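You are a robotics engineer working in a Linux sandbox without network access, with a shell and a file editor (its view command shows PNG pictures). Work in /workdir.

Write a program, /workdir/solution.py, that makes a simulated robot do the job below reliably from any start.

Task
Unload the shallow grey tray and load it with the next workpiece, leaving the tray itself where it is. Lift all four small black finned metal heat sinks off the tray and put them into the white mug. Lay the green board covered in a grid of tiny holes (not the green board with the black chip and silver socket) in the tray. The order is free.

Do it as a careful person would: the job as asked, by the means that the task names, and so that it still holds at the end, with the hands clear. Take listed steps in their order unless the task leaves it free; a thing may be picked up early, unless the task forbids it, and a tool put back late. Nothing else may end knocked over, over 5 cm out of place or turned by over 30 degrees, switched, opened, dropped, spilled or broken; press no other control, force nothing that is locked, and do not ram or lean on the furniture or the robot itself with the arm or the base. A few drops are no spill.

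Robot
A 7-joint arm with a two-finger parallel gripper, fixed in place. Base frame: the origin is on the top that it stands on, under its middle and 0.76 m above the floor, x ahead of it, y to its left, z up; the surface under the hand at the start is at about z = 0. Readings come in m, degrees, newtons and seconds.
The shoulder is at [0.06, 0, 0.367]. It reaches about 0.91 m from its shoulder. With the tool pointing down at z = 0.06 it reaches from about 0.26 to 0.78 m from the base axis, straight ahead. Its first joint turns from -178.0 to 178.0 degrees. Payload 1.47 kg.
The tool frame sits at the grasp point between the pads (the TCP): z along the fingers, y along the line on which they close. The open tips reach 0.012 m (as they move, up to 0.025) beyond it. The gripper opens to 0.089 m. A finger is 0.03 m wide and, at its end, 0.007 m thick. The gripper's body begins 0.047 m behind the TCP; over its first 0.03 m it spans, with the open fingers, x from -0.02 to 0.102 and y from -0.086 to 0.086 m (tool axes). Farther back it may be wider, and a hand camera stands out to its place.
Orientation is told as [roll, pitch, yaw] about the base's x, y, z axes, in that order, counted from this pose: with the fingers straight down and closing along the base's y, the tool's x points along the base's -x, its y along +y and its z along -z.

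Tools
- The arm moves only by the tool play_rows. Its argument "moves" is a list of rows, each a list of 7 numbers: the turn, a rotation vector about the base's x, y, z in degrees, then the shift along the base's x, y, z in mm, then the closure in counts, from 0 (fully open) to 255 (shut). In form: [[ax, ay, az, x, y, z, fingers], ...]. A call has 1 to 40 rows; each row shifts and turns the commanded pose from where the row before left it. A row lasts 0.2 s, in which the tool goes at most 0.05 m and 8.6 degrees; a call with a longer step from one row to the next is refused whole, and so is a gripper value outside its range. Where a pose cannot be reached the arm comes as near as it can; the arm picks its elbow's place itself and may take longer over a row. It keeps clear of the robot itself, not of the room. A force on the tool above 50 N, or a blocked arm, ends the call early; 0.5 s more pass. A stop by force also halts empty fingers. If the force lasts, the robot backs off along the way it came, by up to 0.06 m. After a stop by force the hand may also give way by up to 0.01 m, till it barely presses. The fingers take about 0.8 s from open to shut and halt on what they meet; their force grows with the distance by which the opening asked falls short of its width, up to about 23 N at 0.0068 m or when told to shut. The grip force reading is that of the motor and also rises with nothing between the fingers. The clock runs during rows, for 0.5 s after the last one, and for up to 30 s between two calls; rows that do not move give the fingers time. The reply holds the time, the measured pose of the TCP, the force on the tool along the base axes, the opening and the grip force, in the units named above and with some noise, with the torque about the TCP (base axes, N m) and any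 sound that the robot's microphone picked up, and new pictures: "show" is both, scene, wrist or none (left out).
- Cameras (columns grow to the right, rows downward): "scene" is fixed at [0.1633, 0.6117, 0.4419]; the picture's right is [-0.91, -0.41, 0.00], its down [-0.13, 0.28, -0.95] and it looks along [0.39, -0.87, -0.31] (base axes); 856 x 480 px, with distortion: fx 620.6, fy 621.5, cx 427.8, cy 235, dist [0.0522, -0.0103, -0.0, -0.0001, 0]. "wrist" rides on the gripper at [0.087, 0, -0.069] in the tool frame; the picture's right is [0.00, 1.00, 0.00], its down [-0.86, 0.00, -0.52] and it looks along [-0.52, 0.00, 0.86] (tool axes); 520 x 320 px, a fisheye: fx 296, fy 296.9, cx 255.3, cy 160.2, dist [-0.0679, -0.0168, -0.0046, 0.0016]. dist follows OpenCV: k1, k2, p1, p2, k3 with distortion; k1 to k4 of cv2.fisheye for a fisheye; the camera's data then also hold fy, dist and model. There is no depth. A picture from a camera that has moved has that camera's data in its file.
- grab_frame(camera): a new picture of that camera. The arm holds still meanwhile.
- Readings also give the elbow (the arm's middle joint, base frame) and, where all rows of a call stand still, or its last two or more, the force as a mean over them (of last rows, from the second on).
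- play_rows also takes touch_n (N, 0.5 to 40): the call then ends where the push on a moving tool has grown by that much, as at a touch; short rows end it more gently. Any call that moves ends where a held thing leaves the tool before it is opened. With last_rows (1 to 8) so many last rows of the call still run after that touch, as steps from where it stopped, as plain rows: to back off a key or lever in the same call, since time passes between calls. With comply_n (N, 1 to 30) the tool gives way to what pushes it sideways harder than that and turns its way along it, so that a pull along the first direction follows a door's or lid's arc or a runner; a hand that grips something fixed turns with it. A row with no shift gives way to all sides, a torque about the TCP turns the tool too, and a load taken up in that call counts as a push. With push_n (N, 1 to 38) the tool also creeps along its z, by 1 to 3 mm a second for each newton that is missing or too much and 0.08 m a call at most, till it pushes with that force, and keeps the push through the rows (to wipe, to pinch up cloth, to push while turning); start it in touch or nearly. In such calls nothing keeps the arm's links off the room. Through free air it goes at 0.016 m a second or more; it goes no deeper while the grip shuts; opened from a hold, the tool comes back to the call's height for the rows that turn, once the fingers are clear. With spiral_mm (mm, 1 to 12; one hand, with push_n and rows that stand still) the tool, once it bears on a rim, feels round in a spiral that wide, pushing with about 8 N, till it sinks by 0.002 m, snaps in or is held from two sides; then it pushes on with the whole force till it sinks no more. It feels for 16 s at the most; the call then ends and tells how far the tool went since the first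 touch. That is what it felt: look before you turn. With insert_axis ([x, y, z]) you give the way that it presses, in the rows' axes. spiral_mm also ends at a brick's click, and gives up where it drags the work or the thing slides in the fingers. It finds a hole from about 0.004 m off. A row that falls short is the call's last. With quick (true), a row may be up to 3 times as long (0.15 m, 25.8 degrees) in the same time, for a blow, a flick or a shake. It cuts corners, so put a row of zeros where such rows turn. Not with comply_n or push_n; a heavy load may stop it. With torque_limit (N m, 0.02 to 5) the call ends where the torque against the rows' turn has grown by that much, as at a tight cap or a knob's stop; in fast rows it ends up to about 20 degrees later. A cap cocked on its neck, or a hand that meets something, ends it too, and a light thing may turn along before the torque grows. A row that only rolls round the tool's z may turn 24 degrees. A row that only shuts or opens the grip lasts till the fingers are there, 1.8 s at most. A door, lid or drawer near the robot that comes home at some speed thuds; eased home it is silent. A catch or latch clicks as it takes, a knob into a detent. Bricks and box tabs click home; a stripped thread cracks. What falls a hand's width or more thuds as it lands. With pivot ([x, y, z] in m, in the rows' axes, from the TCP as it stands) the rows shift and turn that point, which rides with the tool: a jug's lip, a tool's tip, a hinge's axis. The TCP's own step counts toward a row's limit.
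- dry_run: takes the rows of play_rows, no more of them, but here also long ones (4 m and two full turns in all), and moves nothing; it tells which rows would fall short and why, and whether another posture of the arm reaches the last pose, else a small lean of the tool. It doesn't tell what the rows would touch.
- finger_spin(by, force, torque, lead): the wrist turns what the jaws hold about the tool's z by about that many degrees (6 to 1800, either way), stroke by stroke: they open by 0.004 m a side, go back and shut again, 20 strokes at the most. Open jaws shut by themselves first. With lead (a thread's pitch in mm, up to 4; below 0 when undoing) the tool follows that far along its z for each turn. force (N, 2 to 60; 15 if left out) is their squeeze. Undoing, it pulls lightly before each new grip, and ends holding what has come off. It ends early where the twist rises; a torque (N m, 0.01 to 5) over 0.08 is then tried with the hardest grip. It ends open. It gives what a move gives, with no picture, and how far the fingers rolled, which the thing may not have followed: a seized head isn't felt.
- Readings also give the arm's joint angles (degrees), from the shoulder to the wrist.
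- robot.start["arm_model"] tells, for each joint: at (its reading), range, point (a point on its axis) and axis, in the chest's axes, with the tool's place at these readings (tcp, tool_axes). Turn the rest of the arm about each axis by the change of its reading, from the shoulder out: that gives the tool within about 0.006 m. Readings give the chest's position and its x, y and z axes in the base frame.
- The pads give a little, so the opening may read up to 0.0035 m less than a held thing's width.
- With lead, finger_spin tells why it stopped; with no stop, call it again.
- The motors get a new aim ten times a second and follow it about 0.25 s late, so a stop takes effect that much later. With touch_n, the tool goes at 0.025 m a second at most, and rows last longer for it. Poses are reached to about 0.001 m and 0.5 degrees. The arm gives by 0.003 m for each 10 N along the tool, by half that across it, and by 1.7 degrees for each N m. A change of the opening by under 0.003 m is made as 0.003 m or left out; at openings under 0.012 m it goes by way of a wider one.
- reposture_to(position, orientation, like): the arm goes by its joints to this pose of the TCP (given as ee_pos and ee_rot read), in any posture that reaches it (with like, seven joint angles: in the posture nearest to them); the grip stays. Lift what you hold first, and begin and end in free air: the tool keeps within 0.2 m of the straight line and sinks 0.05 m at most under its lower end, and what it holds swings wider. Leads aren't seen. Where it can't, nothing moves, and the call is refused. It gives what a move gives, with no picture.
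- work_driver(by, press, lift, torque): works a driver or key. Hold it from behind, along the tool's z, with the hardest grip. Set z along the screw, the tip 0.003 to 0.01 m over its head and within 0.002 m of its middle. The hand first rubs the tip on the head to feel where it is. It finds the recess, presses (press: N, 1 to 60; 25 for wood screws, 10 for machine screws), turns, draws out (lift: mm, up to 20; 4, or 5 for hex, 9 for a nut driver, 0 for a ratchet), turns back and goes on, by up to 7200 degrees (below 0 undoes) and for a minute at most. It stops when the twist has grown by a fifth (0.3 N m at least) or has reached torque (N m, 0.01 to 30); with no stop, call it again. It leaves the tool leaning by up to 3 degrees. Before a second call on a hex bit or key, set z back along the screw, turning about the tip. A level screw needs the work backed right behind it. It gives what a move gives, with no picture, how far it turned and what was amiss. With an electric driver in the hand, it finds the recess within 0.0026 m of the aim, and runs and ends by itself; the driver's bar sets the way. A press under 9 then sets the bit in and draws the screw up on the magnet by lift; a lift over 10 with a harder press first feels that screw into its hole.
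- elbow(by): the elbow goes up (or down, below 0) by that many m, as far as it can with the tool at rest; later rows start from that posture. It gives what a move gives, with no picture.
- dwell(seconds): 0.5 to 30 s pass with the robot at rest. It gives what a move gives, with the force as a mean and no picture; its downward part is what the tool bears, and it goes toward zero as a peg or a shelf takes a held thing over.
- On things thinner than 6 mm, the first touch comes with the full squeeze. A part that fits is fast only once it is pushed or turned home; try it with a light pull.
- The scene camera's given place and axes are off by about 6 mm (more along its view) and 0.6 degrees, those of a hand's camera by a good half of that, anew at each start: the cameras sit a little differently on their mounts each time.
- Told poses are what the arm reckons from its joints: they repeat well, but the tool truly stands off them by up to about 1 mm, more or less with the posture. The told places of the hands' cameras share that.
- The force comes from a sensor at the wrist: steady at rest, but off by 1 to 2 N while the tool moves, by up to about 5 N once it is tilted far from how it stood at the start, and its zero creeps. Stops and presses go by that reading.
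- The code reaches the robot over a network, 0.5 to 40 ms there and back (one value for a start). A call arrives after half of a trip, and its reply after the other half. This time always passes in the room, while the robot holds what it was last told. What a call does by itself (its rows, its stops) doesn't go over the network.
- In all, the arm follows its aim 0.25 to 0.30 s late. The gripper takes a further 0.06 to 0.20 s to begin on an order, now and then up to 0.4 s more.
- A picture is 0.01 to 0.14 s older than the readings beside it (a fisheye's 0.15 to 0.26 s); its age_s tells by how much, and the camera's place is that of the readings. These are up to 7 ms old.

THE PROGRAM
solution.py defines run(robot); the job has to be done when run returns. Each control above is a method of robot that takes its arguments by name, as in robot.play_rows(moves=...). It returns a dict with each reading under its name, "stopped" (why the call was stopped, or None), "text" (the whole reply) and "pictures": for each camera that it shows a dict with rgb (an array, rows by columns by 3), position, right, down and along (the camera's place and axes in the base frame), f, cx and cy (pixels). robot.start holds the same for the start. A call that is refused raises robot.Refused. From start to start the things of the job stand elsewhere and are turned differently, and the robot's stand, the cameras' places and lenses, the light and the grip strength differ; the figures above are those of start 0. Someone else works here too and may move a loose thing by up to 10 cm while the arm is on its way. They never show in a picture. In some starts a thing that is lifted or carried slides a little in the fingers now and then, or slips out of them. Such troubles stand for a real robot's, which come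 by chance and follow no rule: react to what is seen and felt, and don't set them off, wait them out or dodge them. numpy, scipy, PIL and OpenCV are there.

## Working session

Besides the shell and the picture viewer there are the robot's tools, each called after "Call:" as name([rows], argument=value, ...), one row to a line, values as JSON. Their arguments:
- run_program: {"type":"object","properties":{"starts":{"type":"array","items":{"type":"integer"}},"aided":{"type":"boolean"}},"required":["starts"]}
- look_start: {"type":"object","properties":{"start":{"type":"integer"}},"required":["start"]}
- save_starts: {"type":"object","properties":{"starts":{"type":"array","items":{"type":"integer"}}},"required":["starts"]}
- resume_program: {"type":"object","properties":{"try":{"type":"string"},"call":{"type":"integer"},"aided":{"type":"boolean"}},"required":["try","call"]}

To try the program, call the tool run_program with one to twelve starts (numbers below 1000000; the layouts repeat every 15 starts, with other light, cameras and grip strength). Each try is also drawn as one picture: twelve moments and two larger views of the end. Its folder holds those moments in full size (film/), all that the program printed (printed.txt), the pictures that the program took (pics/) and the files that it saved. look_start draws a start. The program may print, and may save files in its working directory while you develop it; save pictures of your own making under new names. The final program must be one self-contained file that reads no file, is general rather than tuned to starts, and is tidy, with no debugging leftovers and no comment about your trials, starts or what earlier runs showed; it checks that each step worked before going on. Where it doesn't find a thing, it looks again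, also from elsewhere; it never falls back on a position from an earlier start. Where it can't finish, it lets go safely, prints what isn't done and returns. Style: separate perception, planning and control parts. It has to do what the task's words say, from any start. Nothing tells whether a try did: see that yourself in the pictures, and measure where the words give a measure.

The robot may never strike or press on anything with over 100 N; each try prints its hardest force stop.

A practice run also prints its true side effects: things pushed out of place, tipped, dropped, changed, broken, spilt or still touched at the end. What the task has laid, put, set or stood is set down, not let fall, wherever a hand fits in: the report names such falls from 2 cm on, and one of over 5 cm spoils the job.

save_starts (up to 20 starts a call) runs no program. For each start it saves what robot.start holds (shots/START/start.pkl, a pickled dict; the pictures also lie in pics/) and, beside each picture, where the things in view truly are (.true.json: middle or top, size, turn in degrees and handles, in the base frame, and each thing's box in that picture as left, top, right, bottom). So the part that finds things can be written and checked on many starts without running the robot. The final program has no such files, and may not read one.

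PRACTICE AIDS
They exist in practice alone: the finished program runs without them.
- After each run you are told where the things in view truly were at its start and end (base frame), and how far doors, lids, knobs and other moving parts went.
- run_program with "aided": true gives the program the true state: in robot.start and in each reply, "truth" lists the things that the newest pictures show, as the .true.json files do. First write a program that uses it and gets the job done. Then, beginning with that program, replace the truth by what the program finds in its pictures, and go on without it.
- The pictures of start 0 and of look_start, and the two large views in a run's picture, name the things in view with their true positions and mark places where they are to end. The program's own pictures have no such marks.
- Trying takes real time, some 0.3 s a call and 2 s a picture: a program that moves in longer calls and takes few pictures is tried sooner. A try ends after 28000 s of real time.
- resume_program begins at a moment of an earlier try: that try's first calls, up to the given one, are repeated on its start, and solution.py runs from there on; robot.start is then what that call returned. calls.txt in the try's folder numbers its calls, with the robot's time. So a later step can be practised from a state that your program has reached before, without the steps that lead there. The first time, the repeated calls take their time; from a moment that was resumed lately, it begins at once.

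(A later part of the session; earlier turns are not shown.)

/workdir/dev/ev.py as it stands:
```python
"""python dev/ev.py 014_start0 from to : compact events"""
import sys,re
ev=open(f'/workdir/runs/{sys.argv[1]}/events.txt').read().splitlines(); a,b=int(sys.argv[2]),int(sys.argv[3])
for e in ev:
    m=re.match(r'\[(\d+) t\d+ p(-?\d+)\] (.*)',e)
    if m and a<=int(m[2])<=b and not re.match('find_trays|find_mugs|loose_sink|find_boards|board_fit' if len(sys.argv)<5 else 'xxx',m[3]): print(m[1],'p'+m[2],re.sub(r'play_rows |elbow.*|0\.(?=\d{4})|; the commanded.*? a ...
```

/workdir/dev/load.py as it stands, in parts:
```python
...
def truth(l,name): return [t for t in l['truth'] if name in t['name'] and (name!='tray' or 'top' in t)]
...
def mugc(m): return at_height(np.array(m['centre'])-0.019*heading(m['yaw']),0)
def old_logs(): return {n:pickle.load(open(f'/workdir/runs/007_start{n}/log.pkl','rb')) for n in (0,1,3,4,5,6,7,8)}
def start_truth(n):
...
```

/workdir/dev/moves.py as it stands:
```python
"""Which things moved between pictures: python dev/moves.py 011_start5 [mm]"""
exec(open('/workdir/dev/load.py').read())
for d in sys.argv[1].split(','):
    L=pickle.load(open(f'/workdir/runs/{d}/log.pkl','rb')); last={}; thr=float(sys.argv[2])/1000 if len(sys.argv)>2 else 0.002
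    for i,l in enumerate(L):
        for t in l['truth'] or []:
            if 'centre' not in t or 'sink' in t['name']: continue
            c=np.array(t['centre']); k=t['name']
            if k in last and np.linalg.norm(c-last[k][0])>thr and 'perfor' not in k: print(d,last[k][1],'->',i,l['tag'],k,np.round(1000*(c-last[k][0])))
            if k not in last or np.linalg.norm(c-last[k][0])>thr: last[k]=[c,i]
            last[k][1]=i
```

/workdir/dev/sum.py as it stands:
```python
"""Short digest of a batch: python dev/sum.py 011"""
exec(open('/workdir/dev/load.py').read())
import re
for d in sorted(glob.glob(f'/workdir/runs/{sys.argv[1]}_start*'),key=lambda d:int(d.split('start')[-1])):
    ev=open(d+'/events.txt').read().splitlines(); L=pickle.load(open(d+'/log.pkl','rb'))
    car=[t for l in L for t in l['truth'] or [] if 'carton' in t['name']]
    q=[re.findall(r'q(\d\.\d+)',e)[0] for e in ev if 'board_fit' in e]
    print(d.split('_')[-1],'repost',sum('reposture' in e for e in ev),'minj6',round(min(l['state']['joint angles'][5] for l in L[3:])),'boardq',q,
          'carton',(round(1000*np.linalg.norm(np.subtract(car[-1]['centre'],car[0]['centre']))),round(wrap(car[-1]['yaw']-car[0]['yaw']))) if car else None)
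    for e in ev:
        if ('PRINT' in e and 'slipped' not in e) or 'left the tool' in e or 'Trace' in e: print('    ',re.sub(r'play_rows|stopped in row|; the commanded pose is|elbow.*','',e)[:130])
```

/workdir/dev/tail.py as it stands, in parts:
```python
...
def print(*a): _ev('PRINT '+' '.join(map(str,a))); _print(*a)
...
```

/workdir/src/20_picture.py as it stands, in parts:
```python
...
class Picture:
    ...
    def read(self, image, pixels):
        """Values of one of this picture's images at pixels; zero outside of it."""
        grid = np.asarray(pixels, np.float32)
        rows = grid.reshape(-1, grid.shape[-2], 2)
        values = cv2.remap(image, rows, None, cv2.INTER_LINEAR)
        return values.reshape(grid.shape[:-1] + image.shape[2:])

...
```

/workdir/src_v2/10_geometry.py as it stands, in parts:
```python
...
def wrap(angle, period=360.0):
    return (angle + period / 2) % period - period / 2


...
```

Call:
run_program(starts=[1,19,20,21,22,23,24,25,26,27,28,45], aided=true)

```text
start 1: the program ran to its end; ended at 215 s after 151 calls; force stops 0; side effects: none; picture: runs/015_start1/film.png
truly, at the start (base frame, m): heat sink middle [0.309, 0.37, 0.012], turned -135.0 degrees; mug middle [0.611, 0.231, 0.048], turned 15.0 degrees; heat sink middle [0.334, 0.345, 0.012], turned -135.0 degrees; heat sink middle [0.359, 0.32, 0.012], turned -135.0 degrees; heat sink middle [0.384, 0.295, 0.012], turned -135.0 degrees; perforated prototyping board middle [0.613, 0.585, 0.013], turned -126.0 degrees; grey battery tray top [0.346, 0.332, 0.003], turned -45.0 degrees; blue case latch middle [0.448, 0.52, 0.036], turned to 24.0 degrees (shut 0.0, open 168.0); grey battery tray middle [0.346, 0.332, 0.006], turned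 -45.0 degrees; buzzer bag middle [0.456, 0.472, 0.006], turned -42.0 degrees
truly, at the end (base frame, m): mug middle [0.611, 0.231, 0.048], turned 15.0 degrees; heat sink middle [0.593, 0.228, 0.063], turned -131.0 degrees; perforated prototyping board middle [0.347, 0.333, 0.011], turned -135.0 degrees; grey battery tray top [0.346, 0.332, 0.003], turned -45.0 degrees; grey battery tray middle [0.346, 0.332, 0.006], turned -45.0 degrees; white mini breadboard middle [0.484, 0.425, 0.006], turned -131.0 degrees; blue case latch middle [0.448, 0.52, 0.036], turned to 24.0 degrees (shut 0.0, open 168.0); battery holder bag middle [0.496, 0.319, 0.008], turned 58.0 degrees; buzzer bag middle [0.456, 0.472, 0.006], turned -42.0 degrees; clear parts case middle [0.493, 0.473, 0.019], turned -128.0 degrees; jumper wire bag middle [0.568, 0.43, 0.023], turned -128.0 degrees; tilt sensor bag middle [0.504, 0.499, 0.004], turned 131.0 degrees; usb lead bag middle [0.593, 0.414, 0.027], turned -128.0 degrees; push button bag middle [0.504, 0.53, 0.006], turned -6.0 degrees; micro servo bag middle [0.594, 0.448, 0.032], turned -46.0 degrees; parts case lid middle [0.592, 0.408, 0.015], turned to 191.4 degrees (shut 0.0, open 194.0)
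truly, parts that move: blue case latch turns from 0 (shut) to 168 (open) degrees: 24 at the start, 24 to 24 on the way, 24 at the end; parts case lid turns from 0 (shut) to 194 (open) degrees: 191.4 at the start, 191.4 to 191.4 on the way, 191.4 at the end; brown box flap turns from 0 (shut) to 150 (open) degrees: -0 at the start, -0 to -0 on the way, -0 at the end

start 19: the program ran to its end; ended at 224 s after 149 calls; force stops 0; side effects: none; picture: runs/015_start19/film.png
truly, at the start (base frame, m): heat sink middle [0.53, 0.043, 0.012], turned 180.0 degrees; mug middle [0.645, -0.269, 0.048], turned -30.0 degrees; heat sink middle [0.53, 0.008, 0.012], turned 180.0 degrees; heat sink middle [0.53, -0.028, 0.012], turned 180.0 degrees; heat sink middle [0.53, -0.063, 0.012], turned 180.0 degrees; perforated prototyping board middle [0.897, -0.021, 0.013], turned -172.0 degrees; grey battery tray top [0.53, -0.01, 0.003], turned -90.0 degrees; grey battery tray middle [0.53, -0.01, 0.006], turned -90.0 degrees; notebook middle [0.54, -0.35, 0.565], turned -176.0 degrees; battery holder bag middle [0.626, -0.125, 0.008], turned 13.0 degrees; torch middle [0.3, -0.32, 0.58], turned -170.0 degrees; black laptop middle [0.401, -0.242, 0.011], turned -134.0 degrees; white mini breadboard middle [0.693, -0.043, 0.006], turned -177.0 degrees; blue case latch middle [0.735, 0.05, 0.036], turned to 24.0 degrees (shut 0.0, open 168.0); buzzer bag middle [0.706, 0.01, 0.006], turned -87.0 degrees; laptop lid middle [0.393, -0.397, 0.138], turned to 106.0 degrees (shut 0.0, open 125.0)
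truly, at the end (base frame, m): mug middle [0.646, -0.269, 0.048], turned -30.0 degrees; heat sink middle [0.632, -0.259, 0.063], turned 179.0 degrees; perforated prototyping board middle [0.531, -0.008, 0.011], turned 180.0 degrees; grey battery tray top [0.53, -0.01, 0.003], turned -90.0 degrees; grey battery tray middle [0.53, -0.01, 0.006], turned -90.0 degrees; battery holder bag middle [0.626, -0.125, 0.008], turned 13.0 degrees; white mini breadboard middle [0.693, -0.043, 0.006], turned -177.0 degrees; buzzer bag middle [0.706, 0.01, 0.006], turned -87.0 degrees; blue case latch middle [0.735, 0.05, 0.036], turned to 24.0 degrees (shut 0.0, open 168.0); clear parts case middle [0.733, -0.014, 0.019], turned -173.0 degrees; tilt sensor bag middle [0.759, -0.004, 0.004], turned 86.0 degrees; jumper wire bag middle [0.756, -0.098, 0.023], turned -173.0 degrees; push button bag middle [0.782, 0.018, 0.006], turned -51.0 degrees; usb lead bag middle [0.762, -0.128, 0.027], turned -173.0 degrees; parts case lid middle [0.756, -0.131, 0.015], turned to 191.4 degrees (shut 0.0, open 194.0); micro servo bag middle [0.787, -0.103, 0.032], turned -91.0 degrees
truly, parts that move: blue case latch turns from 0 (shut) to 168 (open) degrees: 24 at the start, 24 to 24 on the way, 24 at the end; laptop lid turns from 0 (shut) to 125 (open) degrees: 106 at the start, 106 to 106 on the way, 106 at the end; parts case lid turns from 0 (shut) to 194 (open) degrees: 191.4 at the start, 191.4 to 191.4 on the way, 191.4 at the end; brown box flap turns from 0 (shut) to 150 (open) degrees: -0 at the start, -0 to -0 on the way, -0 at the end

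start 20: the program ran to its end; ended at 225 s after 150 calls; force stops 0; side effects: none; picture: runs/015_start20/film.png
truly, at the start (base frame, m): heat sink middle [0.309, 0.37, 0.012], turned -135.0 degrees; mug middle [0.611, 0.231, 0.048], turned 15.0 degrees; heat sink middle [0.334, 0.345, 0.012], turned -135.0 degrees; heat sink middle [0.359, 0.32, 0.012], turned -135.0 degrees; heat sink middle [0.384, 0.295, 0.012], turned -135.0 degrees; perforated prototyping board middle [0.613, 0.585, 0.013], turned -126.0 degrees; grey battery tray top [0.346, 0.332, 0.003], turned -45.0 degrees; grey battery tray middle [0.346, 0.332, 0.006], turned -45.0 degrees; blue case latch middle [0.448, 0.52, 0.036], turned to 24.0 degrees (shut 0.0, open 168.0); buzzer bag middle [0.456, 0.472, 0.006], turned -42.0 degrees; white mini breadboard middle [0.484, 0.425, 0.006], turned -131.0 degrees; clear parts case middle [0.493, 0.473, 0.019], turned -128.0 degrees
truly, at the end (base frame, m): mug middle [0.611, 0.231, 0.048], turned 15.0 degrees; heat sink middle [0.594, 0.225, 0.063], turned -131.0 degrees; perforated prototyping board middle [0.347, 0.329, 0.011], turned -135.0 degrees; grey battery tray top [0.346, 0.332, 0.003], turned -45.0 degrees; grey battery tray middle [0.346, 0.332, 0.006], turned -45.0 degrees; battery holder bag middle [0.496, 0.319, 0.008], turned 58.0 degrees; white mini breadboard middle [0.484, 0.425, 0.006], turned -131.0 degrees; buzzer bag middle [0.456, 0.472, 0.006], turned -42.0 degrees; blue case latch middle [0.448, 0.52, 0.036], turned to 24.0 degrees (shut 0.0, open 168.0); clear parts case middle [0.493, 0.473, 0.019], turned -128.0 degrees; jumper wire bag middle [0.568, 0.43, 0.023], turned -128.0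 degrees; tilt sensor bag middle [0.504, 0.499, 0.004], turned 131.0 degrees; usb lead bag middle [0.593, 0.414, 0.027], turned -128.0 degrees; push button bag middle [0.504, 0.53, 0.006], turned -6.0 degrees; parts case lid middle [0.592, 0.408, 0.015], turned to 191.4 degrees (shut 0.0, open 194.0); 220 ohm resistor bag middle [0.605, 0.322, 0.02], turned -86.0 degrees
truly, parts that move: blue case latch turns from 0 (shut) to 168 (open) degrees: 24 at the start, 24 to 24 on the way, 24 at the end; parts case lid turns from 0 (shut) to 194 (open) degrees: 191.4 at the start, 191.4 to 191.4 on the way, 191.4 at the end; brown box flap turns from 0 (shut) to 150 (open) degrees: -0 at the start, -0 to -0 on the way, -0 at the end

start 21: the program ran to its end; ended at 239 s after 162 calls; force stops 0; side effects: none; picture: runs/015_start21/film.png
truly, at the start (base frame, m): heat sink middle [0.53, 0.043, 0.012], turned -180.0 degrees; mug middle [0.646, -0.269, 0.048], turned -30.0 degrees; heat sink middle [0.53, 0.008, 0.012], turned -180.0 degrees; heat sink middle [0.53, -0.028, 0.012], turned -180.0 degrees; heat sink middle [0.53, -0.063, 0.012], turned -180.0 degrees; perforated prototyping board middle [0.897, -0.02, 0.013], turned -171.0 degrees; grey battery tray top [0.53, -0.01, 0.003], turned -90.0 degrees; grey battery tray middle [0.53, -0.01, 0.006], turned -90.0 degrees
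truly, at the end (base frame, m): mug middle [0.646, -0.269, 0.048], turned -30.0 degrees; heat sink middle [0.631, -0.257, 0.063], turned 179.0 degrees; perforated prototyping board middle [0.529, -0.008, 0.011], turned 180.0 degrees; grey battery tray top [0.53, -0.01, 0.003], turned -90.0 degrees; grey battery tray middle [0.53, -0.01, 0.006], turned -90.0 degrees; battery holder bag middle [0.626, -0.125, 0.008], turned 13.0 degrees; white mini breadboard middle [0.693, -0.042, 0.006], turned -177.0 degrees; buzzer bag middle [0.706, 0.011, 0.006], turned -87.0 degrees; blue case latch middle [0.735, 0.051, 0.036], turned to 24.0 degrees (shut 0.0, open 168.0); clear parts case middle [0.733, -0.014, 0.019], turned -173.0 degrees; tilt sensor bag middle [0.759, -0.004, 0.004], turned 86.0 degrees; jumper wire bag middle [0.756, -0.098, 0.023], turned -173.0 degrees; push button bag middle [0.782, 0.018, 0.006], turned -51.0 degrees; usb lead bag middle [0.762, -0.127, 0.027], turned -173.0 degrees; parts case lid middle [0.756, -0.13, 0.015], turned to 191.4 degrees (shut 0.0, open 194.0); micro servo bag middle [0.787, -0.103, 0.032], turned -91.0 degrees
truly, parts that move: blue case latch turns from 0 (shut) to 168 (open) degrees: 24 at the start, 24 to 24 on the way, 24 at the end; parts case lid turns from 0 (shut) to 194 (open) degrees: 191.4 at the start, 191.4 to 191.4 on the way, 191.4 at the end; brown box flap turns from 0 (shut) to 150 (open) degrees: -0 at the start, -0 to -0 on the way, -0 at the end
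Setback: the heat sink is no longer where it was seen.

start 22: the program ran to its end; ended at 216 s after 147 calls; force stops 0; side effects: none; picture: runs/015_start22/film.png
truly, at the start (base frame, m): heat sink middle [0.309, 0.37, 0.012], turned -135.0 degrees; mug middle [0.611, 0.231, 0.048], turned 15.0 degrees; heat sink middle [0.334, 0.345, 0.012], turned -135.0 degrees; heat sink middle [0.359, 0.32, 0.012], turned -135.0 degrees; heat sink middle [0.384, 0.295, 0.012], turned -135.0 degrees; perforated prototyping board middle [0.613, 0.585, 0.013], turned -126.0 degrees; grey battery tray top [0.346, 0.332, 0.003], turned -45.0 degrees; laptop lid middle [0.523, -0.038, 0.138], turned to 106.0 degrees (shut 0.0, open 125.0); black laptop middle [0.419, 0.077, 0.011], turned -89.0 degrees; enter key middle [0.337, -0.012, 0.022], slid to -0.0 (shut 0.0, open 0.002); laptop power button middle [0.384, -0.082, 0.022], slid to -0.0 (shut 0.0, open 0.002); grey battery tray middle [0.346, 0.332, 0.006], turned -45.0 degrees; battery holder bag middle [0.496, 0.319, 0.008], turned 58.0 degrees; transistor bag middle [0.218, -0.076, 0.005]; laptop charger mains plug middle [0.405, -0.235, 0.1], turned -135.0 degrees; charger barrel plug middle [0.636, 0.165, 0.005], turned -137.0 degrees
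truly, at the end (base frame, m): mug middle [0.611, 0.231, 0.048], turned 15.0 degrees; perforated prototyping board middle [0.348, 0.33, 0.011], turned -134.0 degrees; grey battery tray top [0.346, 0.332, 0.003], turned -45.0 degrees; grey battery tray middle [0.346, 0.332, 0.006], turned -45.0 degrees; battery holder bag middle [0.496, 0.319, 0.008], turned 58.0 degrees; white mini breadboard middle [0.484, 0.425, 0.006], turned -131.0 degrees; buzzer bag middle [0.456, 0.472, 0.006], turned -42.0 degrees; blue case latch middle [0.448, 0.52, 0.036], turned to 24.0 degrees (shut 0.0, open 168.0); clear parts case middle [0.493, 0.473, 0.019], turned -128.0 degrees; jumper wire bag middle [0.568, 0.43, 0.023], turned -128.0 degrees; tilt sensor bag middle [0.504, 0.499, 0.004], turned 131.0 degrees; usb lead bag middle [0.593, 0.414, 0.027], turned -128.0 degrees; push button bag middle [0.504, 0.53, 0.006], turned -6.0 degrees; parts case lid middle [0.592, 0.408, 0.015], turned to 191.4 degrees (shut 0.0, open 194.0); micro servo bag middle [0.594, 0.448, 0.032], turned -46.0 degrees; 220 ohm resistor bag middle [0.605, 0.322, 0.02], turned -86.0 degrees
truly, parts that move: laptop lid turns from 0 (shut) to 125 (open) degrees: 106 at the start, 106 to 106 on the way, 106 at the end; enter key slides from 0 (shut) to 2 (open) mm: -0 at the start, -0 to -0 on the way, -0 at the end; laptop power button slides from 0 (shut) to 2 (open) mm: -0 at the start, -0 to -0 on the way, -0 at the end; blue case latch turns from 0 (shut) to 168 (open) degrees: 24 at the start, 24 to 24 on the way, 24 at the end; parts case lid turns from 0 (shut) to 194 (open) degrees: 191.4 at the start, 191.4 to 191.4 on the way, 191.4 at the end; brown box flap turns from 0 (shut) to 150 (open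) degrees: -0 at the start, -0 to -0 on the way, -0 at the end

start 23: the program ran to its end; ended at 220 s after 147 calls; force stops 0; side effects: none; picture: runs/015_start23/film.png
truly, at the start (base frame, m): heat sink middle [0.53, 0.043, 0.012], turned -180.0 degrees; mug middle [0.646, -0.269, 0.048], turned -30.0 degrees; heat sink middle [0.53, 0.008, 0.012], turned -180.0 degrees; heat sink middle [0.53, -0.028, 0.012], turned -180.0 degrees; heat sink middle [0.53, -0.063, 0.012], turned -180.0 degrees; perforated prototyping board middle [0.897, -0.02, 0.013], turned -171.0 degrees; grey battery tray top [0.53, -0.01, 0.003], turned -90.0 degrees
truly, at the end (base frame, m): mug middle [0.646, -0.269, 0.048], turned -30.0 degrees; heat sink middle [0.63, -0.261, 0.063], turned 179.0 degrees; perforated prototyping board middle [0.529, -0.009, 0.011], turned -179.0 degrees; grey battery tray top [0.53, -0.01, 0.003], turned -90.0 degrees; grey battery tray middle [0.53, -0.01, 0.006], turned -90.0 degrees; battery holder bag middle [0.626, -0.125, 0.008], turned 13.0 degrees; white mini breadboard middle [0.693, -0.042, 0.006], turned -177.0 degrees; buzzer bag middle [0.706, 0.011, 0.006], turned -87.0 degrees; blue case latch middle [0.735, 0.051, 0.036], turned to 24.0 degrees (shut 0.0, open 168.0); clear parts case middle [0.733, -0.014, 0.019], turned -173.0 degrees; jumper wire bag middle [0.756, -0.098, 0.023], turned -173.0 degrees; tilt sensor bag middle [0.759, -0.004, 0.004], turned 86.0 degrees; usb lead bag middle [0.762, -0.127, 0.027], turned -173.0 degrees; push button bag middle [0.782, 0.018, 0.006], turned -51.0 degrees; parts case lid middle [0.756, -0.13, 0.015], turned to 191.4 degrees (shut 0.0, open 194.0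); micro servo bag middle [0.787, -0.103, 0.032], turned -91.0 degrees
truly, parts that move: blue case latch turns from 0 (shut) to 168 (open) degrees: 24 at the start, 24 to 24 on the way, 24 at the end; parts case lid turns from 0 (shut) to 194 (open) degrees: 191.4 at the start, 191.4 to 191.4 on the way, 191.4 at the end; brown box flap turns from 0 (shut) to 150 (open) degrees: -0 at the start, -0 to -0 on the way, -0 at the end

start 24: the program ran to its end; ended at 216 s after 147 calls; force stops 0; side effects: none; picture: runs/015_start24/film.png
truly, at the start (base frame, m): heat sink middle [0.309, 0.37, 0.012], turned -135.0 degrees; mug middle [0.611, 0.231, 0.048], turned 15.0 degrees; heat sink middle [0.334, 0.345, 0.012], turned -135.0 degrees; heat sink middle [0.359, 0.32, 0.012], turned -135.0 degrees; heat sink middle [0.384, 0.295, 0.012], turned -135.0 degrees; perforated prototyping board middle [0.613, 0.585, 0.013], turned -126.0 degrees; grey battery tray top [0.346, 0.332, 0.003], turned -45.0 degrees; grey battery tray middle [0.346, 0.332, 0.006], turned -45.0 degrees; battery holder bag middle [0.496, 0.319, 0.008], turned 58.0 degrees; white mini breadboard middle [0.484, 0.425, 0.006], turned -131.0 degrees; blue case latch middle [0.448, 0.52, 0.036], turned to 24.0 degrees (shut 0.0, open 168.0); buzzer bag middle [0.456, 0.472, 0.006], turned -42.0 degrees; jumper wire bag middle [0.568, 0.43, 0.023], turned -128.0 degrees; clear parts case middle [0.493, 0.473, 0.019], turned -128.0 degrees; usb lead bag middle [0.593, 0.414, 0.027], turned -128.0 degrees; micro servo bag middle [0.594, 0.448, 0.032], turned -46.0 degrees
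truly, at the end (base frame, m): mug middle [0.611, 0.231, 0.048], turned 15.0 degrees; heat sink middle [0.592, 0.227, 0.063], turned -131.0 degrees; perforated prototyping board middle [0.347, 0.331, 0.011], turned -135.0 degrees; grey battery tray top [0.346, 0.332, 0.003], turned -45.0 degrees; grey battery tray middle [0.346, 0.332, 0.006], turned -45.0 degrees; battery holder bag middle [0.496, 0.319, 0.008], turned 58.0 degrees; white mini breadboard middle [0.484, 0.425, 0.006], turned -131.0 degrees; buzzer bag middle [0.456, 0.472, 0.006], turned -42.0 degrees; blue case latch middle [0.448, 0.52, 0.036], turned to 24.0 degrees (shut 0.0, open 168.0); clear parts case middle [0.493, 0.473, 0.019], turned -128.0 degrees; jumper wire bag middle [0.568, 0.43, 0.023], turned -128.0 degrees; tilt sensor bag middle [0.504, 0.499, 0.004], turned 131.0 degrees; usb lead bag middle [0.593, 0.414, 0.027], turned -128.0 degrees; push button bag middle [0.504, 0.53, 0.006], turned -6.0 degrees; parts case lid middle [0.592, 0.408, 0.015], turned to 191.4 degrees (shut 0.0, open 194.0); micro servo bag middle [0.594, 0.448, 0.032], turned -46.0 degrees
truly, parts that move: blue case latch turns from 0 (shut) to 168 (open) degrees: 24 at the start, 24 to 24 on the way, 24 at the end; parts case lid turns from 0 (shut) to 194 (open) degrees: 191.4 at the start, 191.4 to 191.4 on the way, 191.4 at the end; brown box flap turns from 0 (shut) to 150 (open) degrees: -0 at the start, -0 to -0 on the way, -0 at the end

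start 25: the program ran to its end; ended at 225 s after 151 calls; force stops 0; side effects: none; picture: runs/015_start25/film.png
truly, at the start (base frame, m): heat sink middle [0.53, 0.043, 0.012], turned 180.0 degrees; mug middle [0.645, -0.269, 0.048], turned -30.0 degrees; heat sink middle [0.53, 0.008, 0.012], turned 180.0 degrees; heat sink middle [0.53, -0.028, 0.012], turned 180.0 degrees; heat sink middle [0.53, -0.063, 0.012], turned 180.0 degrees; perforated prototyping board middle [0.897, -0.021, 0.013], turned -172.0 degrees; grey battery tray top [0.53, -0.01, 0.003], turned -90.0 degrees; laptop lid middle [0.393, -0.397, 0.138], turned to 106.0 degrees (shut 0.0, open 125.0); enter key middle [0.279, -0.247, 0.022], slid to -0.0 (shut 0.0, open 0.002); laptop power button middle [0.264, -0.33, 0.022], slid to -0.0 (shut 0.0, open 0.002); black laptop middle [0.401, -0.242, 0.011], turned -134.0 degrees; transistor bag middle [0.15, -0.207, 0.005]; laptop charger mains plug middle [0.17, -0.453, 0.1], turned 180.0 degrees; board power switch middle [0.057, -0.241, 0.022], slid to 0.0 (shut 0.0, open 0.012)
truly, at the end (base frame, m): mug middle [0.645, -0.269, 0.048], turned -30.0 degrees; heat sink middle [0.631, -0.259, 0.063], turned 179.0 degrees; perforated prototyping board middle [0.531, -0.009, 0.011], turned -180.0 degrees; grey battery tray top [0.53, -0.011, 0.003], turned -90.0 degrees; grey battery tray middle [0.53, -0.011, 0.006], turned -90.0 degrees; battery holder bag middle [0.626, -0.125, 0.008], turned 13.0 degrees; white mini breadboard middle [0.693, -0.043, 0.006], turned -177.0 degrees; buzzer bag middle [0.706, 0.01, 0.006], turned -87.0 degrees; blue case latch middle [0.735, 0.05, 0.036], turned to 24.0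 degrees (shut 0.0, open 168.0); clear parts case middle [0.733, -0.014, 0.019], turned -173.0 degrees; tilt sensor bag middle [0.759, -0.004, 0.004], turned 86.0 degrees; jumper wire bag middle [0.756, -0.098, 0.023], turned -173.0 degrees; push button bag middle [0.782, 0.018, 0.006], turned -51.0 degrees; usb lead bag middle [0.762, -0.128, 0.027], turned -173.0 degrees; parts case lid middle [0.756, -0.131, 0.015], turned to 191.4 degrees (shut 0.0, open 194.0); micro servo bag middle [0.787, -0.103, 0.032], turned -91.0 degrees
truly, parts that move: laptop lid turns from 0 (shut) to 125 (open) degrees: 106 at the start, 106 to 106 on the way, 106 at the end; enter key slides from 0 (shut) to 2 (open) mm: -0 at the start, -0 to -0 on the way, -0 at the end; laptop power button slides from 0 (shut) to 2 (open) mm: -0 at the start, -0 to -0 on the way, -0 at the end; board power switch slides from 0 (shut) to 12 (open) mm: 0 at the start, 0 to 0 on the way, 0 at the end; blue case latch turns from 0 (shut) to 168 (open) degrees: 24 at the start, 24 to 24 on the way, 24 at the end; parts case lid turns from 0 (shut) to 194 (open) degrees: 191.4 at the start, 191.4 to 191.4 on the way, 191.4 at the end; brown box flap turns from 0 (shut) to 150 (open) degrees: -0 at the start, -0 to -0 on the way, -0 at the end

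start 26: the program ran to its end; ended at 236 s after 158 calls; force stops 0; side effects: none; picture: runs/015_start26/film.png
truly, at the start (base frame, m): heat sink middle [0.309, 0.37, 0.012], turned -135.0 degrees; mug middle [0.611, 0.231, 0.048], turned 15.0 degrees; heat sink middle [0.334, 0.345, 0.012], turned -135.0 degrees; heat sink middle [0.359, 0.32, 0.012], turned -135.0 degrees; heat sink middle [0.384, 0.295, 0.012], turned -135.0 degrees; perforated prototyping board middle [0.613, 0.585, 0.013], turned -126.0 degrees; grey battery tray top [0.346, 0.332, 0.003], turned -45.0 degrees
truly, at the end (base frame, m): mug middle [0.611, 0.231, 0.048], turned 15.0 degrees; heat sink middle [0.594, 0.226, 0.063], turned -131.0 degrees; perforated prototyping board middle [0.345, 0.332, 0.011], turned -135.0 degrees; grey battery tray top [0.346, 0.332, 0.003], turned -45.0 degrees; grey battery tray middle [0.346, 0.332, 0.006], turned -45.0 degrees; battery holder bag middle [0.496, 0.319, 0.008], turned 58.0 degrees; white mini breadboard middle [0.484, 0.425, 0.006], turned -131.0 degrees; buzzer bag middle [0.456, 0.472, 0.006], turned -42.0 degrees; blue case latch middle [0.448, 0.52, 0.036], turned to 24.0 degrees (shut 0.0, open 168.0); clear parts case middle [0.493, 0.473, 0.019], turned -128.0 degrees; jumper wire bag middle [0.568, 0.43, 0.023], turned -128.0 degrees; tilt sensor bag middle [0.504, 0.499, 0.004], turned 131.0 degrees; push button bag middle [0.504, 0.53, 0.006], turned -6.0 degrees; usb lead bag middle [0.593, 0.414, 0.027], turned -128.0 degrees; parts case lid middle [0.592, 0.408, 0.015], turned to 191.4 degrees (shut 0.0, open 194.0); micro servo bag middle [0.594, 0.448, 0.032], turned -46.0 degrees
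truly, parts that move: blue case latch turns from 0 (shut) to 168 (open) degrees: 24 at the start, 24 to 24 on the way, 24 at the end; parts case lid turns from 0 (shut) to 194 (open) degrees: 191.4 at the start, 191.4 to 191.4 on the way, 191.4 at the end; brown box flap turns from 0 (shut) to 150 (open) degrees: -0 at the start, -0 to -0 on the way, -0 at the end
Setback: the heat sink is no longer where it was seen.

start 27: the program ran to its end; ended at 217 s after 147 calls; force stops 0; side effects: none; picture: runs/015_start27/film.png
truly, at the start (base frame, m): heat sink middle [0.53, 0.043, 0.012], turned -180.0 degrees; mug middle [0.646, -0.269, 0.048], turned -30.0 degrees; heat sink middle [0.53, 0.008, 0.012], turned -180.0 degrees; heat sink middle [0.53, -0.028, 0.012], turned -180.0 degrees; heat sink middle [0.53, -0.063, 0.012], turned -180.0 degrees; perforated prototyping board middle [0.897, -0.02, 0.013], turned -171.0 degrees; grey battery tray top [0.53, -0.01, 0.003], turned -90.0 degrees; laptop lid middle [0.393, -0.397, 0.138], turned to 106.0 degrees (shut 0.0, open 125.0); black laptop middle [0.401, -0.242, 0.011], turned -134.0 degrees; enter key middle [0.28, -0.247, 0.022], slid to -0.0 (shut 0.0, open 0.002); grey battery tray middle [0.53, -0.01, 0.006], turned -90.0 degrees; battery holder bag middle [0.626, -0.125, 0.008], turned 13.0 degrees; laptop power button middle [0.264, -0.33, 0.022], slid to -0.0 (shut 0.0, open 0.002)
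truly, at the end (base frame, m): mug middle [0.645, -0.269, 0.048], turned -30.0 degrees; heat sink middle [0.629, -0.257, 0.063], turned 179.0 degrees; perforated prototyping board middle [0.53, -0.011, 0.011], turned -180.0 degrees; grey battery tray top [0.529, -0.01, 0.003], turned -90.0 degrees; grey battery tray middle [0.529, -0.01, 0.006], turned -90.0 degrees; battery holder bag middle [0.626, -0.125, 0.008], turned 13.0 degrees; white mini breadboard middle [0.693, -0.042, 0.006], turned -177.0 degrees; buzzer bag middle [0.706, 0.011, 0.006], turned -87.0 degrees; blue case latch middle [0.735, 0.051, 0.036], turned to 24.0 degrees (shut 0.0, open 168.0); clear parts case middle [0.733, -0.014, 0.019], turned -173.0 degrees; tilt sensor bag middle [0.759, -0.004, 0.004], turned 86.0 degrees; jumper wire bag middle [0.756, -0.098, 0.023], turned -173.0 degrees; push button bag middle [0.782, 0.018, 0.006], turned -51.0 degrees; usb lead bag middle [0.762, -0.127, 0.027], turned -173.0 degrees; parts case lid middle [0.756, -0.13, 0.015], turned to 191.4 degrees (shut 0.0, open 194.0); micro servo bag middle [0.787, -0.103, 0.032], turned -91.0 degrees
truly, parts that move: laptop lid turns from 0 (shut) to 125 (open) degrees: 106 at the start, 106 to 106 on the way, 106 at the end; enter key slides from 0 (shut) to 2 (open) mm: -0 at the start, -0 to -0 on the way, -0 at the end; laptop power button slides from 0 (shut) to 2 (open) mm: -0 at the start, -0 to -0 on the way, -0 at the end; blue case latch turns from 0 (shut) to 168 (open) degrees: 24 at the start, 24 to 24 on the way, 24 at the end; parts case lid turns from 0 (shut) to 194 (open) degrees: 191.4 at the start, 191.4 to 191.4 on the way, 191.4 at the end; brown box flap turns from 0 (shut) to 150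 (open) degrees: -0 at the start, -0 to -0 on the way, -0 at the end

start 28: the program ran to its end; ended at 222 s after 147 calls; force stops 0; side effects: none; picture: runs/015_start28/film.png
truly, at the start (base frame, m): heat sink middle [0.53, 0.043, 0.012], turned -180.0 degrees; mug middle [0.646, -0.269, 0.048], turned -30.0 degrees; heat sink middle [0.53, 0.008, 0.012], turned -180.0 degrees; heat sink middle [0.53, -0.028, 0.012], turned -180.0 degrees; heat sink middle [0.53, -0.063, 0.012], turned -180.0 degrees; perforated prototyping board middle [0.897, -0.02, 0.013], turned -171.0 degrees; grey battery tray top [0.53, -0.01, 0.003], turned -90.0 degrees
truly, at the end (base frame, m): mug middle [0.645, -0.269, 0.048], turned -30.0 degrees; heat sink middle [0.627, -0.259, 0.063], turned 179.0 degrees; perforated prototyping board middle [0.526, -0.009, 0.011], turned -180.0 degrees; grey battery tray top [0.528, -0.01, 0.003], turned -90.0 degrees; grey battery tray middle [0.528, -0.01, 0.006], turned -90.0 degrees; battery holder bag middle [0.626, -0.125, 0.008], turned 13.0 degrees; white mini breadboard middle [0.693, -0.042, 0.006], turned -177.0 degrees; buzzer bag middle [0.706, 0.011, 0.006], turned -87.0 degrees; blue case latch middle [0.735, 0.051, 0.036], turned to 24.0 degrees (shut 0.0, open 168.0); clear parts case middle [0.733, -0.014, 0.019], turned -173.0 degrees; tilt sensor bag middle [0.759, -0.004, 0.004], turned 86.0 degrees; jumper wire bag middle [0.756, -0.098, 0.023], turned -173.0 degrees; push button bag middle [0.782, 0.018, 0.006], turned -51.0 degrees; usb lead bag middle [0.762, -0.127, 0.027], turned -173.0 degrees; parts case lid middle [0.756, -0.13, 0.015], turned to 191.4 degrees (shut 0.0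, open 194.0); micro servo bag middle [0.787, -0.103, 0.032], turned -91.0 degrees
truly, parts that move: blue case latch turns from 0 (shut) to 168 (open) degrees: 24 at the start, 24 to 24 on the way, 24 at the end; parts case lid turns from 0 (shut) to 194 (open) degrees: 191.4 at the start, 191.4 to 191.4 on the way, 191.4 at the end; brown box flap turns from 0 (shut) to 150 (open) degrees: -0 at the start, -0 to -0 on the way, -0 at the end

start 45: the program ran to its end; ended at 230 s after 149 calls; force stops 0; side effects: none; picture: runs/015_start45/film.png
truly, at the start (base frame, m): heat sink middle [0.43, 0.043, 0.012], turned 180.0 degrees; mug middle [0.546, -0.269, 0.048], turned -30.0 degrees; heat sink middle [0.43, 0.008, 0.012], turned 180.0 degrees; heat sink middle [0.43, -0.028, 0.012], turned 180.0 degrees; heat sink middle [0.438, -0.069, 0.012], turned 176.0 degrees; perforated prototyping board middle [0.797, -0.02, 0.013], turned -171.0 degrees; grey battery tray top [0.43, -0.01, 0.003], turned -90.0 degrees; micro servo bag middle [0.687, -0.103, 0.032], turned -91.0 degrees; jumper wire bag middle [0.656, -0.098, 0.023], turned -173.0 degrees; usb lead bag middle [0.662, -0.127, 0.027], turned -173.0 degrees; blue case latch middle [0.635, 0.051, 0.036], turned to 24.0 degrees (shut 0.0, open 168.0); clear parts case middle [0.633, -0.014, 0.019], turned -173.0 degrees; parts case lid middle [0.656, -0.13, 0.015], turned to 191.4 degrees (shut 0.0, open 194.0); light sensor bag middle [0.7, -0.035, 0.004], turned 6.0 degrees; temperature sensor bag middle [0.701, -0.008, 0.006], turned 32.0 degrees; tilt sensor bag middle [0.659, -0.004, 0.004], turned 86.0 degrees
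truly, at the end (base frame, m): mug middle [0.546, -0.269, 0.048], turned -30.0 degrees; perforated prototyping board middle [0.43, -0.012, 0.011], turned 180.0 degrees; grey battery tray top [0.43, -0.01, 0.003], turned -90.0 degrees; grey battery tray middle [0.43, -0.01, 0.006], turned -90.0 degrees; battery holder bag middle [0.526, -0.125, 0.008], turned 13.0 degrees; white mini breadboard middle [0.593, -0.042, 0.006], turned -177.0 degrees; buzzer bag middle [0.606, 0.011, 0.006], turned -87.0 degrees; blue case latch middle [0.635, 0.051, 0.036], turned to 24.0 degrees (shut 0.0, open 168.0); clear parts case middle [0.633, -0.014, 0.019], turned -173.0 degrees; jumper wire bag middle [0.656, -0.098, 0.023], turned -173.0 degrees; tilt sensor bag middle [0.659, -0.004, 0.004], turned 86.0 degrees; usb lead bag middle [0.662, -0.127, 0.027], turned -173.0 degrees; push button bag middle [0.682, 0.018, 0.006], turned -51.0 degrees; parts case lid middle [0.656, -0.13, 0.015], turned to 191.4 degrees (shut 0.0, open 194.0); micro servo bag middle [0.687, -0.103, 0.032], turned -91.0 degrees; 220 ohm resistor bag middle [0.606, -0.2, 0.02], turned -131.0 degrees
truly, parts that move: blue case latch turns from 0 (shut) to 168 (open) degrees: 24 at the start, 24 to 24 on the way, 24 at the end; parts case lid turns from 0 (shut) to 194 (open) degrees: 191.4 at the start, 191.4 to 191.4 on the way, 191.4 at the end; brown box flap turns from 0 (shut) to 150 (open) degrees: -0 at the start, -0 to -0 on the way, -0 at the end
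```

```bash
cd /workdir && for d in runs/015_start*; do echo -n "${d#*_} "; grep -B6 "grip -> True o=0.00" $d/events.txt | grep "board_fit\|grip" | sed 's/.*-> //' | tr '\n' ' '; echo; done; python dev/sum.py 015 | cut -c1-40,200- | head -0; python - <<'EOF'
exec(open('/workdir/dev/load.py').read())
for d in sorted(glob.glob('/workdir/runs/015_start*')):
    L=pickle.load(open(d+'/log.pkl','rb')); last={}
    car=[t for l in L for t in l['truth'] or [] if 'carton' in t['name']]
    print(d.split('_')[-1],(round(1000*np.linalg.norm(np.subtract(car[-1]['centre'],car[0]['centre']))),round(wrap(car[-1]['yaw']-car[0]['yaw']))),end=' ')
EOF
```

```text
start1 F(P(0.6137,0.5849,0.0113 y54 t2) q0.84 v1.00) F(P(0.6154,0.5867,0.0101 y55 t0) q0.83 v0.71) True o=0.0027 
start19 F(P(0.8983,-0.0205,0.0112 y9 t3) q0.83 v1.00) F(P(0.8998,-0.0197,0.0116 y10 t0) q0.83 v0.57) True o=0.0039 
start20 F(P(0.6134,0.5835,0.0126 y54 t0) q0.83 v1.00) F(P(0.6144,0.5841,0.0111 y54 t0) q0.85 v0.74) True o=0.0029 
start21 F(P(0.8981,-0.0205,0.0110 y9 t1) q0.85 v1.00) F(P(0.8988,-0.0201,0.0114 y9 t0) q0.85 v0.75) True o=0.0027 
start22 F(P(0.6139,0.5852,0.0135 y54 t2) q0.83 v1.00) F(P(0.6160,0.5859,0.0117 y55 t0) q0.84 v0.72) True o=0.0029 
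start23 F(P(0.8979,-0.0253,0.0130 y9 t2) q0.81 v1.00) F(P(0.8986,-0.0264,0.0123 y9 t0) q0.85 v0.72) True o=0.003 
start24 F(P(0.6135,0.5848,0.0104 y54 t0) q0.86 v1.00) F(P(0.6137,0.5853,0.0108 y54 t0) q0.84 v0.71) True o=0.0028 
start25 F(P(0.8976,-0.0211,0.0119 y9 t2) q0.84 v1.00) F(P(0.8976,-0.0202,0.0129 y9 t0) q0.85 v0.72) True o=0.0027 
start26 F(P(0.6140,0.5845,0.0133 y54 t2) q0.81 v1.00) F(P(0.6151,0.5851,0.0125 y55 t0) q0.82 v0.70) True o=0.0024 
start27 F(P(0.8979,-0.0194,0.0095 y9 t1) q0.83 v1.00) F(P(0.8989,-0.0191,0.0102 y10 t0) q0.83 v0.73) True o=0.0023 
start28 F(P(0.8970,-0.0203,0.0102 y9 t0) q0.84 v1.00) F(P(0.8963,-0.0206,0.0110 y9 t0) q0.87 v0.69) True o=0.0028 
start45 F(P(0.7990,-0.0203,0.0096 y9 t1) q0.79 v1.00) F(P(0.7990,-0.0195,0.0106 y9 t0) q0.87 v0.75) True o=0.0023 
start1 (0, 0) start19 (0, 0) start20 (0, 0) start21 (0, 0) start22 (0, 0) start23 (0, 0) start24 (0, 0) start25 (0, 0) start26 (0, 0) start27 (0, 0) start28 (0, 0) start45 (0, 0) 
```

View /workdir/runs/015_start45/film.png

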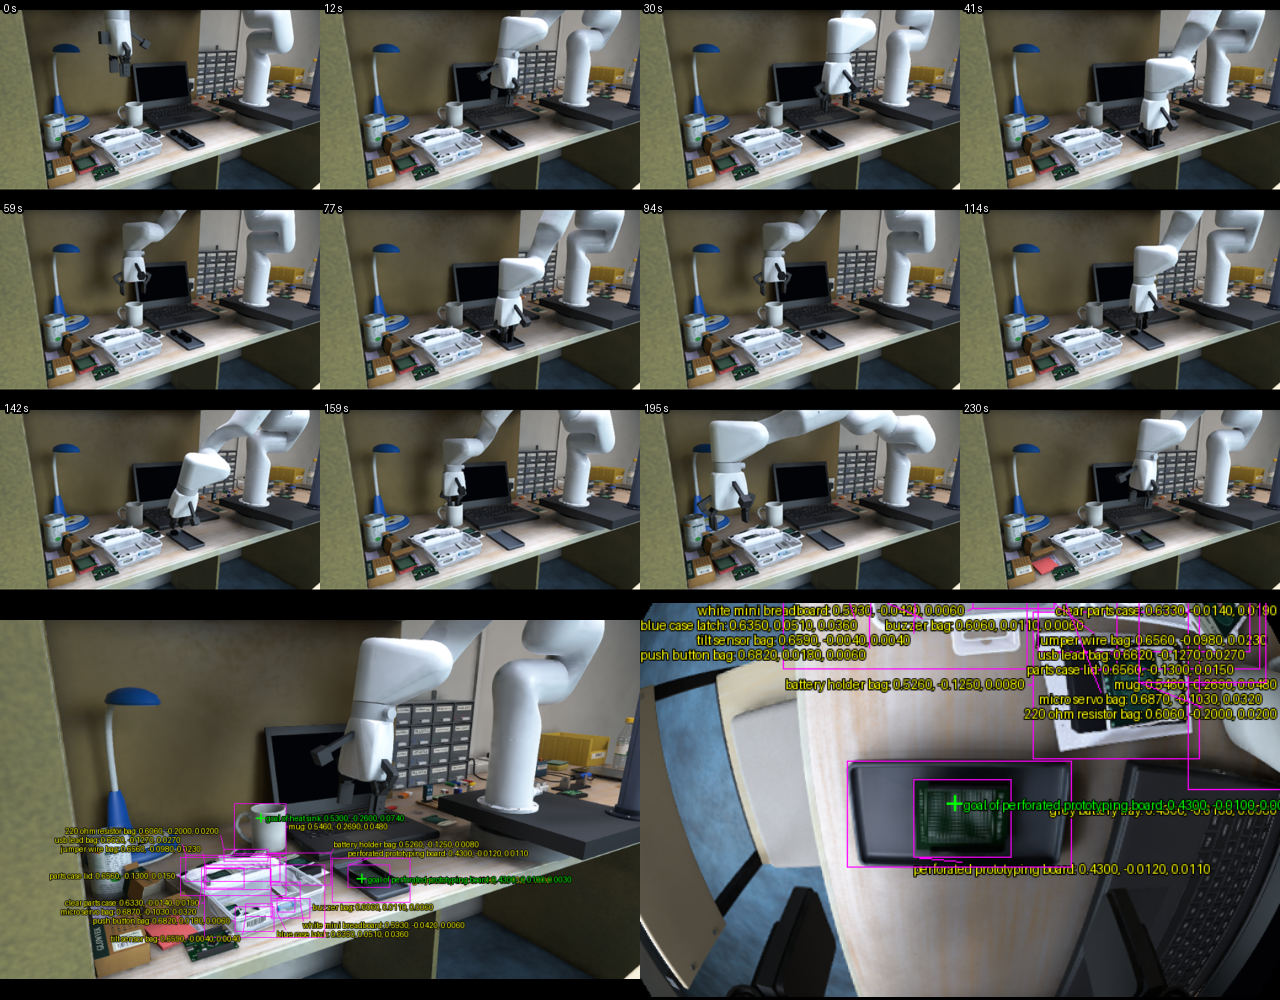

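```bash
cd /workdir && python - <<'EOF'
exec(open('/workdir/dev/load.py').read())
for d in sorted(glob.glob('/workdir/runs/01[0-5]_start*')):
    L=pickle.load(open(d+'/log.pkl','rb')); prev=None
    for i,l in enumerate(L):
        t=truth(l,'perforated')
        if t:
            c=np.array(t[0]['centre'])
            if prev is not None and np.linalg.norm(c-prev[0])>0.002: print(d[14:],prev[1],'->',i,l['tag'],np.round(1000*(c-prev[0])),t[0]['yaw'],np.round(l['state']['ee_pos'],2),'prev',np.round(L[i-1]['state']['ee_pos'],2))
            prev=(c,i)
        if l['tag']=='pick_board': break
EOF
python dev/moves.py $(ls runs | grep "^015" | tr '\n' ',' | sed 's/,$//') 3
```

```text
(no output)
```

```bash
cd /workdir && python - <<'EOF'
exec(open('/workdir/dev/load.py').read())
L=pickle.load(open('/workdir/runs/015_start23/log.pkl','rb'))
for i,l in enumerate(L):
    t=truth(l,'perforated')
    if t: print(i,l['tag'],t[0]['centre'],t[0]['yaw'],np.round(l['state']['ee_pos'],3))
EOF
python dev/ev.py 015_start23 22 30 all | grep -v find_ | cut -c1-130
```

```text
0 discover_tray [0.897, -0.02, 0.013] -171.0 [0.365 0.143 0.416]
1 discover_tray [0.897, -0.02, 0.013] -171.0 [ 0.565 -0.014  0.226]
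2 look_at_tray [0.897, -0.02, 0.013] -171.0 [ 0.554 -0.01   0.154]
3 measure_camera [0.897, -0.02, 0.013] -171.0 [ 0.614 -0.019  0.18 ]
4 discover_mug [0.897, -0.02, 0.013] -171.0 [ 0.614 -0.019  0.18 ]
5 look_at_tray [0.897, -0.02, 0.013] -171.0 [ 0.554 -0.011  0.158]
6 pick_sink [0.897, -0.02, 0.013] -171.0 [0.531 0.042 0.063]
7 aim_at_mug [0.897, -0.02, 0.013] -171.0 [ 0.621 -0.271  0.155]
8 put_sink_in_mug [0.897, -0.02, 0.013] -171.0 [ 0.629 -0.263  0.074]
9 look_at_tray [0.897, -0.02, 0.013] -171.0 [ 0.556 -0.012  0.158]
10 pick_sink [0.897, -0.02, 0.013] -171.0 [0.531 0.007 0.062]
11 aim_at_mug [0.897, -0.02, 0.013] -171.0 [ 0.629 -0.263  0.155]
12 put_sink_in_mug [0.897, -0.02, 0.013] -171.0 [ 0.63  -0.263  0.074]
13 look_at_tray [0.897, -0.02, 0.013] -171.0 [ 0.557 -0.011  0.158]
14 pick_sink [0.897, -0.02, 0.013] -171.0 [ 0.531 -0.03   0.062]
15 aim_at_mug [0.897, -0.02, 0.013] -171.0 [ 0.629 -0.262  0.155]
16 put_sink_in_mug [0.897, -0.02, 0.013] -171.0 [ 0.629 -0.263  0.074]
17 look_at_tray [0.897, -0.02, 0.013] -171.0 [ 0.556 -0.011  0.159]
18 pick_sink [0.897, -0.02, 0.013] -171.0 [ 0.53  -0.065  0.062]
19 aim_at_mug [0.897, -0.02, 0.013] -171.0 [ 0.629 -0.263  0.156]
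20 put_sink_in_mug [0.897, -0.02, 0.013] -171.0 [ 0.63  -0.263  0.082]
21 look_at_tray [0.897, -0.02, 0.013] -171.0 [ 0.557 -0.012  0.159]
22 look_at_tray [0.897, -0.02, 0.013] -171.0 [ 0.557 -0.012  0.159]
23 locate_board [0.897, -0.02, 0.013] -171.0 [ 0.796 -0.014  0.212]
24 locate_board [0.897, -0.02, 0.013] -171.0 [ 0.863 -0.024  0.118]
25 survey [0.897, -0.02, 0.013] -171.0 [ 0.823 -0.022  0.117]
26 survey [0.897, -0.02, 0.013] -171.0 [0.863 0.016 0.118]
27 pick_board [0.897, -0.02, 0.013] -171.0 [ 0.817 -0.036  0.121]
28 pick_board [0.897, -0.02, 0.013] -171.0 [ 0.85  -0.032  0.063]
29 lay_board [0.529, -0.007, 0.064] 180.0 [ 0.505 -0.01   0.09 ]
30 look_at_tray [0.529, -0.009, 0.011] -179.0 [ 0.556 -0.014  0.159]
110 p22 board_in -> None
123 p26 board_fit -> F(P(8981,-0247,0110 y8 t4) q0.85 v1.00)
123 p26 board_fit -> F(P(9616,0077,0239 y89 t8) q0.65 v0.86)
123 p26 board_fit -> F(P(8981,-0247,0111 y8 t4) q0.85 v1.00)
123 p26 board_fit -> F(P(8989,-0164,0022 y98 t33) q0.64 v1.00)
123 p26 board_fit -> F(P(8981,-0247,0110 y8 t4) q0.85 v1.00)
123 p26 board_fit -> F(P(9005,-0357,-0080 y100 t40) q0.57 v1.00)
123 p26 locate_board -> [P(8981,-0247,0110 y8 t4) [pic pic pic]]
123 p26 untried -> G(P(8650,-0293,0349 y102 t29) o0.014 c1.61)
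126 p27 board_fit -> F(P(8979,-0253,0130 y9 t2) q0.81 v1.00)
126 p27 untried -> G(P(8648,-0303,0368 y103 t29) o0.014 c1.61)
129 p27 feel -> 0017
131 p28 board_fit -> F(P(8986,-0264,0123 y9 t0) q0.85 v0.72)
132 p28 feel -> 0010
133 p28 grip -> True o=0.003
133 p28 way_out -> [0003 0.015  0.004 ]
138 p29 tray_fit -> F(P(5304,-0132,0000 y89 t0) q0.92 v0.53)
140 p29 stopped in row 14: the force on the tool changed by as much as was ask at [ 0.506 -0.013  0.038] o=0022 
140 p29 feel -> 0116
147 p30 board_in -> P(5310,-0109,0121 y-1 t0)
147 p30 END
```

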